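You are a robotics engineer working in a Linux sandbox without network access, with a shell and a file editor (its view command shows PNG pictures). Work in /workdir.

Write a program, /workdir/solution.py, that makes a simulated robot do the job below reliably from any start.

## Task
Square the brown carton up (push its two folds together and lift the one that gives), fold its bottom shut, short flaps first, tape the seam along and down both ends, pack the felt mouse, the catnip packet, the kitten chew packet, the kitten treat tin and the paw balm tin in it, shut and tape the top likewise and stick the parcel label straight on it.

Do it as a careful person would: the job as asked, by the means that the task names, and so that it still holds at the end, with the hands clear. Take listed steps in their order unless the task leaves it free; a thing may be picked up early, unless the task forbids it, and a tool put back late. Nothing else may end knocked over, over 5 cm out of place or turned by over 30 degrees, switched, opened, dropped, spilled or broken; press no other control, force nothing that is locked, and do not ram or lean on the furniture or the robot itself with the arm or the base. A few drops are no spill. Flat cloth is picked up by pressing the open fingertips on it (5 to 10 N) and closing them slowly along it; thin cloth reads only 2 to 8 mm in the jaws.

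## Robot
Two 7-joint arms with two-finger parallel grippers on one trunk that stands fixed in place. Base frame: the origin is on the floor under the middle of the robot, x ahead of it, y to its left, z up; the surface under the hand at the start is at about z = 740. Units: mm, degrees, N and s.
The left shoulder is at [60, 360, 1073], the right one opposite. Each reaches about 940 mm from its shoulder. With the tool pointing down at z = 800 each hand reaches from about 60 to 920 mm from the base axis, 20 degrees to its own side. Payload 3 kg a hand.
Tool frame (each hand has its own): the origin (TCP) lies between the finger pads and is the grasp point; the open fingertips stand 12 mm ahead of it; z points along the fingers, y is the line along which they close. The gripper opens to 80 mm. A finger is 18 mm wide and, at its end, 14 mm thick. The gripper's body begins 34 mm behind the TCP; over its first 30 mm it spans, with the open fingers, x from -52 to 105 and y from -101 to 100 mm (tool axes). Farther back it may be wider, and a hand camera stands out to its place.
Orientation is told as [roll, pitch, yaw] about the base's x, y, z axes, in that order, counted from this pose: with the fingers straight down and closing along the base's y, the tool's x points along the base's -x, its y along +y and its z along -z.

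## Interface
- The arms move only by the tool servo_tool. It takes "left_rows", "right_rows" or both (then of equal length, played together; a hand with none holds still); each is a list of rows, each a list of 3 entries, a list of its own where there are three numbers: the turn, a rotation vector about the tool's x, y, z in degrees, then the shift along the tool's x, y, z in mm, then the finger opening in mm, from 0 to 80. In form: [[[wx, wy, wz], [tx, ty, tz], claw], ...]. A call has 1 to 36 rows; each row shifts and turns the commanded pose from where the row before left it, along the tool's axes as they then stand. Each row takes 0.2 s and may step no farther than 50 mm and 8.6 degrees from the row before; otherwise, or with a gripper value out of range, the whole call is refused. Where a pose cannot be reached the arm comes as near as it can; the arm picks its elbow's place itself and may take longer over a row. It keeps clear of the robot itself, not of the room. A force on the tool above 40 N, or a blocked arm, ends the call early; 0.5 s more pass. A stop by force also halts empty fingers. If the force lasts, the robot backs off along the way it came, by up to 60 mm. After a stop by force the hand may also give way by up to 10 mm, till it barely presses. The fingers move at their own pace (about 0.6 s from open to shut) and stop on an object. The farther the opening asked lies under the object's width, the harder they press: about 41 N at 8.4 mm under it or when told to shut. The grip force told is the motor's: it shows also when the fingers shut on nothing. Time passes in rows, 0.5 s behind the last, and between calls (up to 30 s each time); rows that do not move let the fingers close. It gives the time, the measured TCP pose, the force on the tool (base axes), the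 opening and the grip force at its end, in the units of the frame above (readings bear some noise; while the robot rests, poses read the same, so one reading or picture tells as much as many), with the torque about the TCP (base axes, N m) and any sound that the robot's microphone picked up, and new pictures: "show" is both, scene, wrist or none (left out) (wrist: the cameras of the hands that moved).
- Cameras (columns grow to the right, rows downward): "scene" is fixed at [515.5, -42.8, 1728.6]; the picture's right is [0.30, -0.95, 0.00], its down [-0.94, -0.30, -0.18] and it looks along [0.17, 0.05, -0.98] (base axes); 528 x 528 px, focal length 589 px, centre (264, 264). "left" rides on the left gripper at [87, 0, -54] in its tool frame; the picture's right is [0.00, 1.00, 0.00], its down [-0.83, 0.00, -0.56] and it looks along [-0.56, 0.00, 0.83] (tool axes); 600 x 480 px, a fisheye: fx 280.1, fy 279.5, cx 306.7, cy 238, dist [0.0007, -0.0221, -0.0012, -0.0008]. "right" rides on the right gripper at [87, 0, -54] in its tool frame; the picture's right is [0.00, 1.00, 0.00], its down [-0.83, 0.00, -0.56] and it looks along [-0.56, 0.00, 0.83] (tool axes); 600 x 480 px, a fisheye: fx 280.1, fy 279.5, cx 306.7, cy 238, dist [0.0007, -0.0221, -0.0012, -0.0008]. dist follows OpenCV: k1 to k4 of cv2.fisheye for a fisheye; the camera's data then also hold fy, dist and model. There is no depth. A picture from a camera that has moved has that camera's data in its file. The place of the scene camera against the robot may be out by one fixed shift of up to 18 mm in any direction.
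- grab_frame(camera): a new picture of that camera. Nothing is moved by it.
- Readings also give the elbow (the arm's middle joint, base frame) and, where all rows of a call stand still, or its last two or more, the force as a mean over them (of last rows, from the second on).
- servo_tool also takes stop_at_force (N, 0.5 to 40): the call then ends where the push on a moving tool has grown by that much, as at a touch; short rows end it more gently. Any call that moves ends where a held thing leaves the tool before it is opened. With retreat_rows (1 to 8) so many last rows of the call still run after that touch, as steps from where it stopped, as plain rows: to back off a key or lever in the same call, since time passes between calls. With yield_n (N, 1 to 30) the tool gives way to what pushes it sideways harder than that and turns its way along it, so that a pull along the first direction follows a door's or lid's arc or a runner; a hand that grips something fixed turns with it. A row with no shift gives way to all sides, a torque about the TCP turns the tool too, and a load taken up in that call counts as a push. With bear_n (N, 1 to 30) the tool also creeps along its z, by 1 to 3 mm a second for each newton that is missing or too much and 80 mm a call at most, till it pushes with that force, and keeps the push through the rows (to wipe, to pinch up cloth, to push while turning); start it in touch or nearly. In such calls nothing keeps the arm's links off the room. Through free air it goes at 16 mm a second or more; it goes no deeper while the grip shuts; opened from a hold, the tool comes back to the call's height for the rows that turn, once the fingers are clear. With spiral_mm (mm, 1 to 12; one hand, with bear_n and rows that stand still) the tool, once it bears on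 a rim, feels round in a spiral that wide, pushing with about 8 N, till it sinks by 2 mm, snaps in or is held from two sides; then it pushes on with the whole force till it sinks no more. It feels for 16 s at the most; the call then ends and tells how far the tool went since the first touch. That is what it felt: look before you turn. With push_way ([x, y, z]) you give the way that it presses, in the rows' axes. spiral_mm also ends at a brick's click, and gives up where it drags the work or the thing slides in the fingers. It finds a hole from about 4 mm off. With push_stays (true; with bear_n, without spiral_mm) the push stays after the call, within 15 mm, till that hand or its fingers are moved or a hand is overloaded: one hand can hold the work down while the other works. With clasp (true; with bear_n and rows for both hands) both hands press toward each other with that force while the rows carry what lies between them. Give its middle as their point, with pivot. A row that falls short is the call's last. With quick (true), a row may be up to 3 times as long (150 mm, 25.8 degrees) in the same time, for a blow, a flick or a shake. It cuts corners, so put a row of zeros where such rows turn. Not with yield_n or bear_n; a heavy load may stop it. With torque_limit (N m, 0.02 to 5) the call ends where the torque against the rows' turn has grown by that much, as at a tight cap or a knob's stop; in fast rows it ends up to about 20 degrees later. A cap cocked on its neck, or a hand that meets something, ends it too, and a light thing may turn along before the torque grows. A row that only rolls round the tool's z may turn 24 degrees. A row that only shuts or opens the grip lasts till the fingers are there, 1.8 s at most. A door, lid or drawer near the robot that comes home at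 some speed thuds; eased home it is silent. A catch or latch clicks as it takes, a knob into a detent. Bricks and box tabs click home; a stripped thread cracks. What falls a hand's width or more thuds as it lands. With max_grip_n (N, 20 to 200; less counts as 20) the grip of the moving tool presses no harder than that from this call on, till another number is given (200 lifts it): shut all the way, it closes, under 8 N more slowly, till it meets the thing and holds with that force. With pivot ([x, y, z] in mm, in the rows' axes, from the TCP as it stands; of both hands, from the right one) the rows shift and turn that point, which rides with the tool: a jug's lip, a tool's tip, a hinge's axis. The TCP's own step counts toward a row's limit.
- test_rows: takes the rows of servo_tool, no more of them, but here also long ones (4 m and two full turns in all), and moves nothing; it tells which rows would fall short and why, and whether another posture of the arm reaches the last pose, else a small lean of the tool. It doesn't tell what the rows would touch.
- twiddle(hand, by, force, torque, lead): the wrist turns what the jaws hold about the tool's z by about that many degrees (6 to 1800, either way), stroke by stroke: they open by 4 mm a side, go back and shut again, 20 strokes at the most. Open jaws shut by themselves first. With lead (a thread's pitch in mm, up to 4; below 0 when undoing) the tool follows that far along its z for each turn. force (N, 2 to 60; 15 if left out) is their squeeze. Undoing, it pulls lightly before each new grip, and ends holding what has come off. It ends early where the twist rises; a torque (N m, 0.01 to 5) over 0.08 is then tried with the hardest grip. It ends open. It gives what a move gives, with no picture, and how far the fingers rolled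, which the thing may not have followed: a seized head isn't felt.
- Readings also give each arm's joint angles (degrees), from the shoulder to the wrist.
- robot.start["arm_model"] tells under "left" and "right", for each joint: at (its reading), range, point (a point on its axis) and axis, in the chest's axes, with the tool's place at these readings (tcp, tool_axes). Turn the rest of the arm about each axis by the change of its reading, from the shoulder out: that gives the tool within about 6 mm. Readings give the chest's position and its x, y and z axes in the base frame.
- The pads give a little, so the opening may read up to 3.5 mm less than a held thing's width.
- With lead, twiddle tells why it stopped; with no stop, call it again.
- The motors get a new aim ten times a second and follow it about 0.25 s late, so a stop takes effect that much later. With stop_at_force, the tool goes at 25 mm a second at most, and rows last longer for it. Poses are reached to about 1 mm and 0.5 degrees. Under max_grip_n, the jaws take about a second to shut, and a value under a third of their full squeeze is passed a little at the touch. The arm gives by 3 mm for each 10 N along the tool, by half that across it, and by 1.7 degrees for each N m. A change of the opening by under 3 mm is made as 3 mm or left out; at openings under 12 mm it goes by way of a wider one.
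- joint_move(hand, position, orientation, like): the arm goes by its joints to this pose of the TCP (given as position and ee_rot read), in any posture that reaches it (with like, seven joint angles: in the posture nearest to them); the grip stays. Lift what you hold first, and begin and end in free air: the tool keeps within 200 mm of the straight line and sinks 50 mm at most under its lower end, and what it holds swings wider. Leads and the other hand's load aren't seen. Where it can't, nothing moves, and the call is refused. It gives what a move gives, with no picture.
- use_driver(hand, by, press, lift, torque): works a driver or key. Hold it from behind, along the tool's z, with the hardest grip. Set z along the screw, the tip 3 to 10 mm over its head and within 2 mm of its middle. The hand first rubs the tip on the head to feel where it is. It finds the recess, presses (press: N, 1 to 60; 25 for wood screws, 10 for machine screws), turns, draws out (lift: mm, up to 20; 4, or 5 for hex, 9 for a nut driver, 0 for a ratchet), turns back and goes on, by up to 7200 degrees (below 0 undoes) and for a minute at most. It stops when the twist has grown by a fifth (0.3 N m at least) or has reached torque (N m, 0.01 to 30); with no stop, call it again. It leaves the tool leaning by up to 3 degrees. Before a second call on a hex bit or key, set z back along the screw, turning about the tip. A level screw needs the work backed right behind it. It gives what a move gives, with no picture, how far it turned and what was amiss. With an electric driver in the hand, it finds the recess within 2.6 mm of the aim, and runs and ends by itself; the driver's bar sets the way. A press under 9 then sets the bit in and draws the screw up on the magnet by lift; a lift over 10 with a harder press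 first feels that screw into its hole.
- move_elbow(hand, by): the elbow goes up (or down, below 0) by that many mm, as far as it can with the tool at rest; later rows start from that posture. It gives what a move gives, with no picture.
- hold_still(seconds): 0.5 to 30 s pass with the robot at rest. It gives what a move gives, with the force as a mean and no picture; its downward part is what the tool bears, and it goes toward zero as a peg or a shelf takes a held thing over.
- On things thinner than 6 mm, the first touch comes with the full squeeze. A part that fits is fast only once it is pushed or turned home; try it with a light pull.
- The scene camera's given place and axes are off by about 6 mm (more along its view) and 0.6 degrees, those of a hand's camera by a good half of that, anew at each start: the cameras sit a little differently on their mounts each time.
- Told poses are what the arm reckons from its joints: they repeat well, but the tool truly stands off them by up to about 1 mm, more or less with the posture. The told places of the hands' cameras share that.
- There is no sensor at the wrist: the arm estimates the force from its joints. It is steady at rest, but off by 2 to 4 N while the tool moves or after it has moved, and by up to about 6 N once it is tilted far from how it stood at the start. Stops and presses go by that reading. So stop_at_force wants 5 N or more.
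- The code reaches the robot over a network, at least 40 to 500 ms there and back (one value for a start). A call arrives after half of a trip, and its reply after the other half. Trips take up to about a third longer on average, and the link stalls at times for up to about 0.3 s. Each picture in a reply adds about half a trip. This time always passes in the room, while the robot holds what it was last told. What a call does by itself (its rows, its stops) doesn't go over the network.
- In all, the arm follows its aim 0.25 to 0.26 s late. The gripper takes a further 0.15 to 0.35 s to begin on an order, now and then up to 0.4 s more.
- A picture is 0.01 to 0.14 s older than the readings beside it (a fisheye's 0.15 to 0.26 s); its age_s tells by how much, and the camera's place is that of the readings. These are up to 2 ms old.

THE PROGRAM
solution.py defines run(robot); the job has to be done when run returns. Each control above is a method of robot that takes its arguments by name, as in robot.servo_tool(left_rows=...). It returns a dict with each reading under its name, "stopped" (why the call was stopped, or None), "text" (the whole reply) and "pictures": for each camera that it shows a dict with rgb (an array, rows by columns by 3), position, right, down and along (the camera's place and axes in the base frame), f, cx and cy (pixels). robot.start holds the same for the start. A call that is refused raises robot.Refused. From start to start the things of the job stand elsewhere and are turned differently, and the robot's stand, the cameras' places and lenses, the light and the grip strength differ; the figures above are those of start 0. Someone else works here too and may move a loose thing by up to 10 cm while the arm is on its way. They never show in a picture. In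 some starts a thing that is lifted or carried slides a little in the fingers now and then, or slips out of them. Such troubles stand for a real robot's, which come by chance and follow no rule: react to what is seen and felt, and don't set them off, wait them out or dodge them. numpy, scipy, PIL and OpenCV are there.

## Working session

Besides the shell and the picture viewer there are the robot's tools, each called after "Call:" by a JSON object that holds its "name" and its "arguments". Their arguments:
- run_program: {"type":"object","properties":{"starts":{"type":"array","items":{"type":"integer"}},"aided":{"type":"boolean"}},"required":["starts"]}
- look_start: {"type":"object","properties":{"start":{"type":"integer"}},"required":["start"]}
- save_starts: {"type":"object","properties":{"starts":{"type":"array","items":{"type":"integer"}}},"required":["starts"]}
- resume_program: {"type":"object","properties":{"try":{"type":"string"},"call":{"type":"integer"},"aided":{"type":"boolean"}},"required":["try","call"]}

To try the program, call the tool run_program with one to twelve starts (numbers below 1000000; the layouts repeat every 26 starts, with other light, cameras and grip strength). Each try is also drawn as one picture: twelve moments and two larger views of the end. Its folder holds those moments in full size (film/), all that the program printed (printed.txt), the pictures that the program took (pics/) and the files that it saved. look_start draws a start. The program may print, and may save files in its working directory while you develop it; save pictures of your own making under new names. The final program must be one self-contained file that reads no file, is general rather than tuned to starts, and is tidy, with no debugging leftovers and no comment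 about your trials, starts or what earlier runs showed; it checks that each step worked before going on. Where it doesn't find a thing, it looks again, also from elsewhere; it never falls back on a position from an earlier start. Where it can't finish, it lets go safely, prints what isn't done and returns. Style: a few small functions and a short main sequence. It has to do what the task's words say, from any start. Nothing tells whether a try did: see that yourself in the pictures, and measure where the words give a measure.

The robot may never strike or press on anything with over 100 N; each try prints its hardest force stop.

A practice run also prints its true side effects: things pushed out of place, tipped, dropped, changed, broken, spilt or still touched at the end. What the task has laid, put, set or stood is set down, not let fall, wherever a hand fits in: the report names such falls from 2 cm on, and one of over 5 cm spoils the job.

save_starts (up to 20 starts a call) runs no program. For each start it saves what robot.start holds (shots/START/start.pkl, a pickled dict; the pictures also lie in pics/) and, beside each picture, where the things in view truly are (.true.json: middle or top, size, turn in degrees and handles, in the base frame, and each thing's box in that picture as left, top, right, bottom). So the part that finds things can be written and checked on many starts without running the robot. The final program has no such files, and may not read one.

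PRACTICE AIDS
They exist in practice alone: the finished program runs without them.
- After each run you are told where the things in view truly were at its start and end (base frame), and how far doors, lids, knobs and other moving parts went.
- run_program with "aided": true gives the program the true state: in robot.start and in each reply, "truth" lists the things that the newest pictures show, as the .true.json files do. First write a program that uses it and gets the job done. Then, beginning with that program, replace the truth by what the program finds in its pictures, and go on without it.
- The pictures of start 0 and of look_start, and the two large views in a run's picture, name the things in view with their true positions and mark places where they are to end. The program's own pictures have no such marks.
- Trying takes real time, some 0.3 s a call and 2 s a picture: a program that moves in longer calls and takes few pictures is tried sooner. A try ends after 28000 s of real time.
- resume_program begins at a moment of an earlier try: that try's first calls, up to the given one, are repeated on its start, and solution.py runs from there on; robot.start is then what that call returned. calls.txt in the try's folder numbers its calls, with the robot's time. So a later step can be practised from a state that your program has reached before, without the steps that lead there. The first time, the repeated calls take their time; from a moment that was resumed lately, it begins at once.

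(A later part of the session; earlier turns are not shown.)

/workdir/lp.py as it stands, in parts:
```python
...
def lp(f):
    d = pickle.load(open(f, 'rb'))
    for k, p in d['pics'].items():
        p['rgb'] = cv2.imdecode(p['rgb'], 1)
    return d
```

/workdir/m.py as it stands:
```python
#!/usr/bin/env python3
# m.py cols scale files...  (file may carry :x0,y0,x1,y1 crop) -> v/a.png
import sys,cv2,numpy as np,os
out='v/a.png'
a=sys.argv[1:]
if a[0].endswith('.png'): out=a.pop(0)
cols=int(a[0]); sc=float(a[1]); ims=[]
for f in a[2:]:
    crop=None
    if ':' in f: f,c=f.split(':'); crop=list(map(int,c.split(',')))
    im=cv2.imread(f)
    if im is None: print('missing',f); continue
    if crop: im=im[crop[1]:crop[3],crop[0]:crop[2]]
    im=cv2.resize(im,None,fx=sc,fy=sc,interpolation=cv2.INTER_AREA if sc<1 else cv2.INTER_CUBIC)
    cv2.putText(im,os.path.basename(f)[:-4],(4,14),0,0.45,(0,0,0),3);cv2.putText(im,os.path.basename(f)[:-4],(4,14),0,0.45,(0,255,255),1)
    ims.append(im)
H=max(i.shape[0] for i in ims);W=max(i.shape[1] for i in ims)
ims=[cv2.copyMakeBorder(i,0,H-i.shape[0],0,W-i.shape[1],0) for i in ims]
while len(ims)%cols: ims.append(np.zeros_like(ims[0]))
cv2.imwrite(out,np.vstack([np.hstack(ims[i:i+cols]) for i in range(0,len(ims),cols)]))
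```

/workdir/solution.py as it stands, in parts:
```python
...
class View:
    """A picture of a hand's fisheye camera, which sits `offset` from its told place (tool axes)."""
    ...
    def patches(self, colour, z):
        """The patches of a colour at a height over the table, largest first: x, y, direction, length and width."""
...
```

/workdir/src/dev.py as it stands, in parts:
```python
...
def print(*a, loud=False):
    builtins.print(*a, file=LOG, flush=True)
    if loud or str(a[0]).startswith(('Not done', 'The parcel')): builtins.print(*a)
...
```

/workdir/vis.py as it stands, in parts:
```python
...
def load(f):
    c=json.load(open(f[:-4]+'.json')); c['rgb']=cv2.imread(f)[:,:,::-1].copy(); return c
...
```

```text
truly, at the end (base frame, mm): brown carton middle [605.0, -219.0, 787.0], turned 161.0 degrees; parcel label middle [616.0, -175.0, 835.0], turned -109.0 degrees; label feeder middle [659.0, 347.0, 787.0], turned -90.0 degrees; brown carton front top flap middle [619.0, -178.0, 833.0], turned to 90.2 degrees (shut 90.0, open 0.0); brown carton left top flap middle [695.0, -159.0, 829.0], turned to 89.9 degrees (shut 90.0, open 0.0); brown carton right top flap middle [566.0, -112.0, 829.0], turned to 89.9 degrees (shut 90.0, open 0.0); goods board middle [750.0, 305.0, 745.0], turned -90.0 degrees; brown carton back top flap middle [641.0, -93.0, 833.0], turned to 90.2 degrees (shut 90.0, open 0.0); brown carton left wall middle [736.0, -172.0, 787.0], turned to 87.8 degrees (shut 90.0, open 0.0); blue tape gun middle [829.0, -400.0, 779.0], turned 10.0 degrees; tape gun board middle [835.0, -400.0, 745.0], turned -82.0 degrees; brown carton right wall middle [524.0, -100.0, 787.0], turned to 87.8 degrees (shut 90.0, open 0.0)
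truly, parts that move: brown carton back bottom flap turns from 90 (shut) to 0 (open) degrees: 0 at the start, -35.2 to 90.3 on the way, 90 at the end; brown carton right bottom flap turns from 90 (shut) to 0 (open) degrees: -0 at the start, -0 to 91.5 on the way, 89.7 at the end; brown carton back wall turns from 90 (shut) to 0 (open) degrees: 178 at the start, 55.4 to 178 on the way, 92.2 at the end; brown carton back top flap turns from 90 (shut) to 0 (open) degrees: 0 at the start, -35.1 to 90.3 on the way, 90.2 at the end; brown carton front bottom flap turns from 90 (shut) to 0 (open) degrees: 0 at the start, -1.5 to 90.3 on the way, 90 at the end; brown carton left bottom flap turns from 90 (shut) to 0 (open) degrees: 0 at the start, 0 to 91.5 on the way, 89.7 at the end; brown carton left wall turns from 90 (shut) to 0 (open) degrees: 2 at the start, 2 to 124.6 on the way, 87.8 at the end; brown carton right top flap turns from 90 (shut) to 0 (open) degrees: -0 at the start, -1.5 to 91.7 on the way, 89.9 at the end
FAILED #270 t=532 the hand met something on its way to the kitten chew packet | pick:1265 < pack:1339
peek labelled [ 630.  -135.9  -19.    -2.3] (array([ -0.5, -41.5,   0.7]), np.float64(0.0), 0) l F[-0.5 -0.3 -1. ] w14.3 r F[-0.1  1.1 -1.2] w44.0
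The parcel is done.
```

```bash
cd /workdir; grep -B6 -A8 "FAILED #105" runs/103_start74/log.txt | cut -c1-200; echo; grep -B4 -A22 "FAILED #299" runs/103_start79/log.txt | grep -v "carton \[" | cut -c1-200; echo; head -42 runs/103_start81/log.txt | grep -E "seat|way|room|lying|FAILED" | cut -c1-160
```

```text
slid #90 t=219 l[504.5 -88.  930.5] F[ 0.5 -3.   5.9] w50 r[ 657.3 -182.7  932.1] F[3.6 1.5 6.8] w50
SEE 14 #93 t=221 carton [ 581.3 -115.2  -19.1    2.4   89.2   89.8   90.    88.6] q0.23 err [-0.2  1.9 -0.1  0.1] bb90 fb89 lb89 lt0 rb89 
SEE 15 #96 t=226 tape gun [ 855.3 -518.7   -0. ] q0.30 err  
SEE 16 #98 t=228 tape gun [ 856.7 -516.9    0.3] q0.32 err [1.  0.9] 
   #105 NOTE heard: thud
   #105 NOTE stopped in row 23 (right hand): the held thing left the tool; the commanded pose is now the measured one
FAILED #105 t=244 stopped in row 23 (right hand): the held thing left the tool; the commanded pose is now th | move:148 < go:153 < tape_seam:973 < shut_and_tape:1024
end #105 t=244 l[504.2 -88.3 933.9] F[1.3 2.3 5.5] w50 q[ 40  23   5 108  -3  48  26] r[ 827.4 -190.6 1050.8] F[ 1.6 -1.7 -0.2] w0 q[-16  44  23  78  74  64  92]
SEE 17 #108 t=244 failed None q0.00 err  
While trying to shut and tape its bottom: stopped in row 23 (right hand): the held thing left the tool; the commanded pose is now the measured one.
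STEP #114 t=259 shut and tape its bottom
SEE 18 #116 t=264 carton [ 582.2 -112.6  -20.3    2.    86.9   88.7   51.8   53.9] q0.28 err [ 0.8  1.9 -0.3 -0. ] bb52 fb52 lb88 lt0 rb88 
SEE 19 #119 t=272 carton [ 582.7 -115.8  -20.7    1.9   83.4   88.6   52.3   52.9] q0.35 err [ 1.3 -1.3 -0.7 -0.1] bb52 fb52 ft0 lb88 rb88 rt0 
SEE 20 #123 t=283 carton [ 581.8 -113.4  -20.2    1.8   85.2   88.4   52.4   52.9] q0.27 err [ 0.3  1.1 -0.2 -0.2] bb52 bt2 fb52 ft0 lb88 rb88 rt0 
SEE 21 #126 t=291 carton [ 581.2 -114.2  -19.6    2.    84.3   89.5   89.    47.8] q0.20 err [-0.9 -0.9  0.4  0.3] bb52 bt2 fb90 ft0 lb90 rb90 rt0 

   choice [180   0   0  12] 19 [837.  242.2 792. ] 42
   grip 50.2 19.4
   #299 NOTE heard: thud
   #299 NOTE stopped in row 4 (left hand): the held thing left the tool; the commanded pose is now the measured one
FAILED #299 t=577 stopped in row 4 (left hand): the held thing left the tool; the commanded pose is now the  | move:148 < go:153 < travel:163 < put_in:1288 < pack:1341
end #299 t=577 l[748.1 188.3 983.9] F[ 1.2 -2.4  0.8] w45 q[ 9 27  6 98 -2 43 -4] r[ 640.2 -480.3 1079.9] F[ 0.2 -0.5 -0.4] w0 q[  -2    8  -10  108    1   65 -103]
SEE 36 #302 t=577 failed None q0.00 err  
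While trying to pack the kitten treat tin: stopped in row 4 (left hand): the held thing left the tool; the commanded pose is now the measured one.
STEP #308 t=588 pack the kitten treat tin
   #310 tight left [ 38  33   3  84 -14  68 119] travel
   packed felt[ 69.  20. -72.] y-77 t175 catnip[-78. -33. -69.] y-107 t0 chew[  7. -42. -69.] y-109 t4
   in box kitten treat tin 0
   packed felt[ 67.  20. -72.] y-77 t175 catnip[-80. -31. -70.] y-107 t0 chew[  5. -41. -70.] y-109 t4
   in box kitten treat tin 0
SEE 39 #319 t=607 kitten treat tin [909.2  67.8 118.6] q0.18 err [-1.8  0.8] (1, 909, 68, 119, 0.18, 0.9) (0, 756, 284, 0, 0.17, 0.8) tilt 89
   choice [ 0 30  0 40] 7 [909.2  67.8 790. ] 50
SEE 40 #323 t=613 kitten treat tin [912.2  68.3 120.9] q0.18 err [1.2 1.3] (1, 912, 68, 121, 0.18, 0.9) (1, 912, 68, 120, 0.17, 0.9) tilt 89
   choice [ 0 30  0 40] 7 [912.2  68.3 790. ] 50
   #326 NOTE left hand out of reach, approached as far as the arm can: row 4 (row 4: the arm is stretched; short by 7.0 mm and 0.0 degrees)
FAILED #326 t=620 a pose was out of reach | move:148 < pick:1264 < pack:1339
end #326 t=620 l[907.1  73.8 784.7] F[ 1.8 -2.2 -0.1] w80 q[ 12  89  18  30  -9  23 -15] r[ 640.5 -479.8 1080.7] F[ 1.3 -0.7 -1.3] w14 q[  -3    7   -9  108    1   65 -102]
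SEE 41 #329 t=620 failed None q0.00 err  
While trying to pack the kitten treat tin: a pose was out of reach.
STEP #334 t=633 pack the kitten treat tin
   #336 tight left [ 39  33   2  84 -13  69 118] travel

SEE 3 #12 t=11 lying carton [675.7 -16.5   7.3  88.2] q0.20 err [ 2.7 -0.5  0.3] 
   room [14, -5] 9
   way [0 0 0]
SEE 4 #15 t=29 lying carton [671.5 -16.7   7.1  88.2] q0.17 err [-1.5 -0.7  0.1] 
   room [14, -4] 10
seat 4.0 #18 t=36 l[656.3 106.1 753.5] F[-0.7  0.3  0.2] w50
seat 4.0 #20 t=40 r[ 707.1 -304.2  763.6] F[-0.4  1.5  0.3] w50
seat 1.5 #22 t=42 r[ 707.6 -302.5  763.2] F[-1.1 -0.2  0.1] w50
seat 7.0 #24 t=46 r[ 707.6 -307.3  763.9] F[0.9 1.1 0.6] w50
seat -1.0 #26 t=48 r[ 706.7 -300.   762.3] F[0.1 0.4 1.6] w50
FAILED #26 t=48 the fingers do not get down beside the carton's fold | seat_fingers:626 < bend_creases:633 < square_up:652
SEE 6 #37 t=66 lying carton [675.6 -16.3   7.5  88.1] q0.19 err [ 2.6 -0.3  0.5] 
   room [14, -4] 9
   way [0 0 0]
SEE 7 #40 t=84 lying carton [669.8 -14.9   7.3  88.1] q0.16 err [-3.2  1.1  0.3] 
   room [14, -4] 12
seat 4.0 #43 t=91 l[653.9 108.3 753.6] F[-0.6  0.3  0.2] w50
seat 4.0 #45 t=94 r[ 706.8 -302.9  763.5] F[-0.9  0.7  4.7] w50
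seat 1.5 #47 t=97 r[ 706.5 -300.6  762.5] F[0.5 1.  1.5] w50
seat 7.0 #49 t=100 r[ 706.8 -305.5  763.8] F[-0.9  0.4  1.3] w50
seat -1.0 #51 t=103 r[ 706.2 -297.4  761.6] F[-0.3  0.3  0.7] w50
FAILED #51 t=103 the fingers do not get down beside the carton's fold | seat_fingers:626 < bend_creases:633 < square_up:652
SEE 9 #62 t=120 lying carton [676.4 -17.5   7.2  88.1] q0.19 err [ 3.4 -1.5  0.2] 
   room [14, -6] 8
   way [0 0 0]
SEE 10 #65 t=138 lying carton [671.9 -16.3   7.8  88.2] q0.17 err [-1.1 -0.3  0.8] 
```

View /workdir/runs/103_start74/film.png

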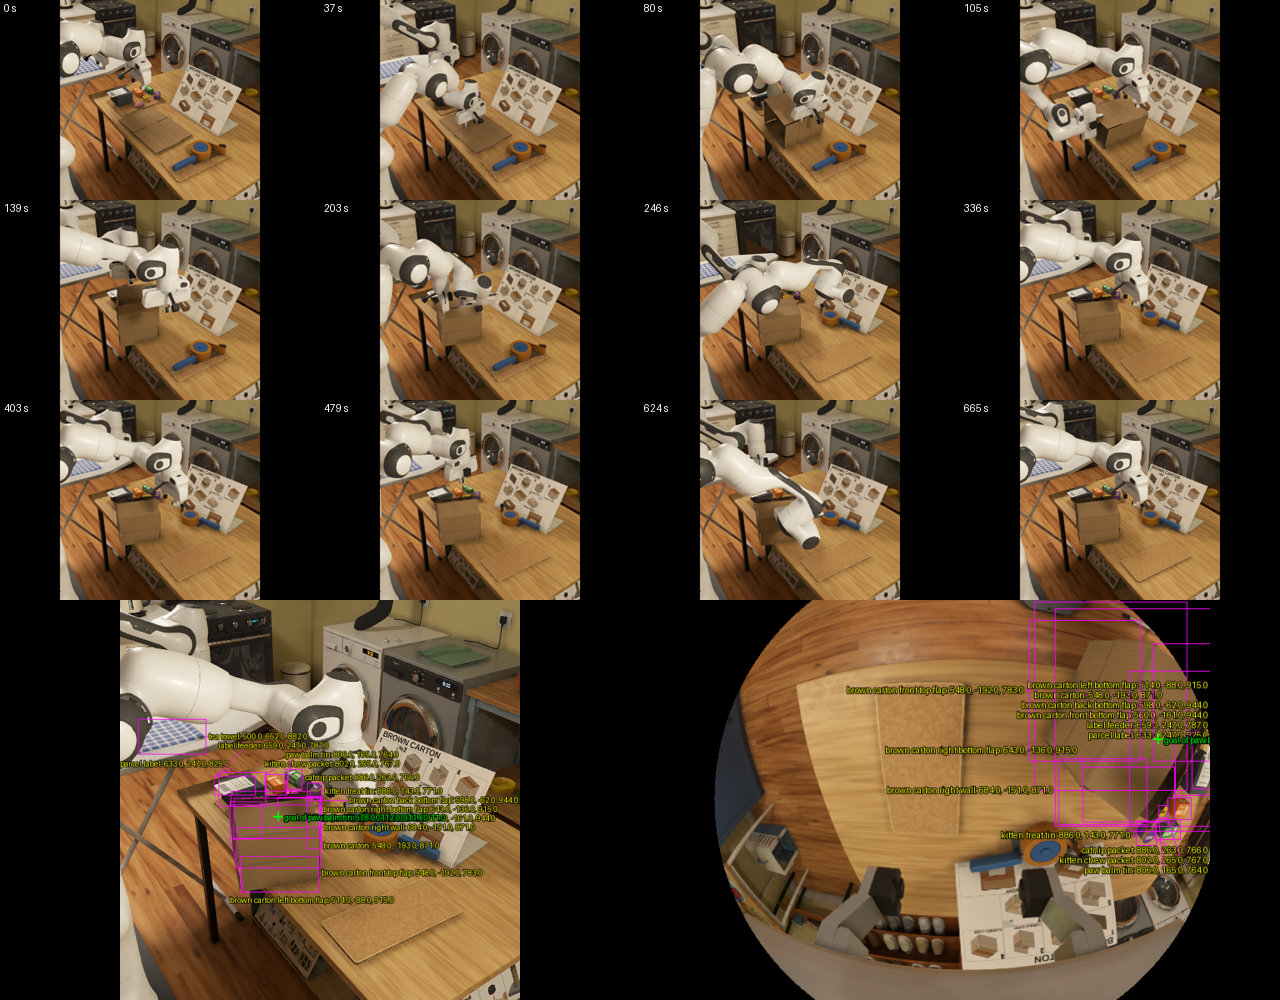

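```bash
cd /workdir && for f in $(grep -l "right hand): the held thing left" runs/0[789]*/log.txt runs/1*/log.txt); do echo $f; grep -A1 "FAILED.*right hand): the held" $f | sed 's/stopped in//; s/(right hand).*|//; s/l\[.* r\[/r[/' | cut -c1-170; done; ls -d runs/09[1-9]_* runs/10[03]* | wc -l; grep -c "heard: thud" runs/09[1-8]*/log.txt runs/10[03]*/log.txt | grep -v ":0" | tr '\n' ' '; python3 - <<'E'
import pickle,glob
for f in sorted(glob.glob('runs/103_start74/v0[12]*.pkl')):
    d=pickle.load(open(f,'rb')); g=d['truth'].get('blue tape gun')
    if g: print(f[-18:],{k:g[k] for k in g if k not in('name','box')})
E
```

```text
runs/083_start29/log.txt
FAILED #337 t=704  row 3  move:148 < nudge:166 < take_gun:870 < shut_and_tape:967
end #337 t=704 r[ 626.8 -414.7  895.5] F[ 1.7  0.8 -0.6] w0 q[-22  16  16 132   0  22 -19]
runs/087_start50/log.txt
FAILED #98 t=201  row 3  move:148 < nudge:166 < take_gun:892 < shut_and_tape:996
end #98 t=201 r[ 655.  -469.7  903.6] F[-0.9  1.7  1.1] w0 q[-23  19  12 124  -4  25  -8]
runs/093_start53/log.txt
FAILED #91 t=218  row 6  move:148 < nudge:166 < take_gun:893 < shut_and_tape:998
end #91 t=218 r[ 644.1 -381.8  830.5] F[ 0.6  0.  -0.8] w0 q[-14  26  10 128 -10  15  -1]
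runs/103_start74/log.txt
FAILED #105 t=244  row 23  move:148 < go:153 < tape_seam:973 < shut_and_tape:1024
end #105 t=244 r[ 827.4 -190.6 1050.8] F[ 1.6 -1.7 -0.2] w0 q[-16  44  23  78  74  64  92]
38
runs/091_start46/log.txt:1 runs/092_start29/log.txt:1 runs/093_start53/log.txt:1 runs/098_start63/log.txt:1 runs/100_start69/log.txt:1 runs/100_start70/log.txt:1 runs/103_start74/log.txt:1 runs/103_start79/log.txt:1 art74/v016_gun.pkl {'centre': [714.0, -468.0, 779.0], 'size': [307.0, 125.0, 58.0], 'yaw': -1.0, 'tilt': 0, 'foot_top_z': [750.0, 808.0], 'handles': [[620.0, -484.0, 779.0]]}
```

```bash
cd /workdir && cat pv.py | head -30; cat lp.py; ls runs/103_start74/ | grep -E "v0(1[6-9]|2[0-9])" | tr '\n' ' '
```

```text
#!/usr/bin/env python3
# pv.py cols scale run:num:cam[:crop] ... -> v/a.png
import sys,os
from lp import *
fs=[]
for a in sys.argv[3:]:
    r,n,c,*crop=a.split(':'); f=glob.glob('runs/%s/v%03d_*.pkl'%(r.replace('_','_start'),int(n)))[0]
    o='v/%s_%s%s.png'%(r,n,c); cv2.imwrite(o,lp(f)['pics'][{'l':'left','r':'right','s':'scene'}[c]]['rgb'][...,::-1]); fs.append(o+''.join(':'+k for k in crop))
os.system('python3 m.py %s %s %s'%(sys.argv[1],sys.argv[2],' '.join(fs)))
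import pickle, cv2, numpy as np, glob
def lp(f):
    d = pickle.load(open(f, 'rb'))
    for k, p in d['pics'].items():
        p['rgb'] = cv2.imdecode(p['rgb'], 1)
    return d
v016_gun.pkl v017_failed.pkl v018_carton.pkl v019_carton.pkl v020_carton.pkl v021_carton.pkl v022_carton.pkl v023_gun.pkl v024_gun.pkl v025_gun.pkl v026_failed.pkl v027_carton.pkl v028_carton.pkl v029_carton.pkl 
```

```bash
cd /workdir && python3 pv.py 2 1 103_74:22:r 103_74:19:r && cat > k41.py <<'E'
from lp import *
import solution as S
for n in (22,19,23):
    d=lp(glob.glob('runs/103_start74/v%03d*'%n)[0]); v=S.View(d['pics']['right'],d['poses']['right'],d['offset']['right'])
    print(d['poses']['right'][:3,3],np.round(v.patches(S.BLUE,785)[:3]))
E
python3 k41.py
```

```text
[ 730.7 -200.1 1036.9] [[ 913. -193.  -90.   70.   70.]
 [ 954. -306.  -74.  127.   36.]]
[ 610.1 -122.4 1075.5] [[ 914. -199.  -90.   70.   68.]
 [ 956. -309.  -75.  124.   34.]]
[ 699.7 -429.9 1000.5] [[ 946. -310.  -75.  127.   55.]
 [ 917. -183.  -45.   71.   68.]]
```

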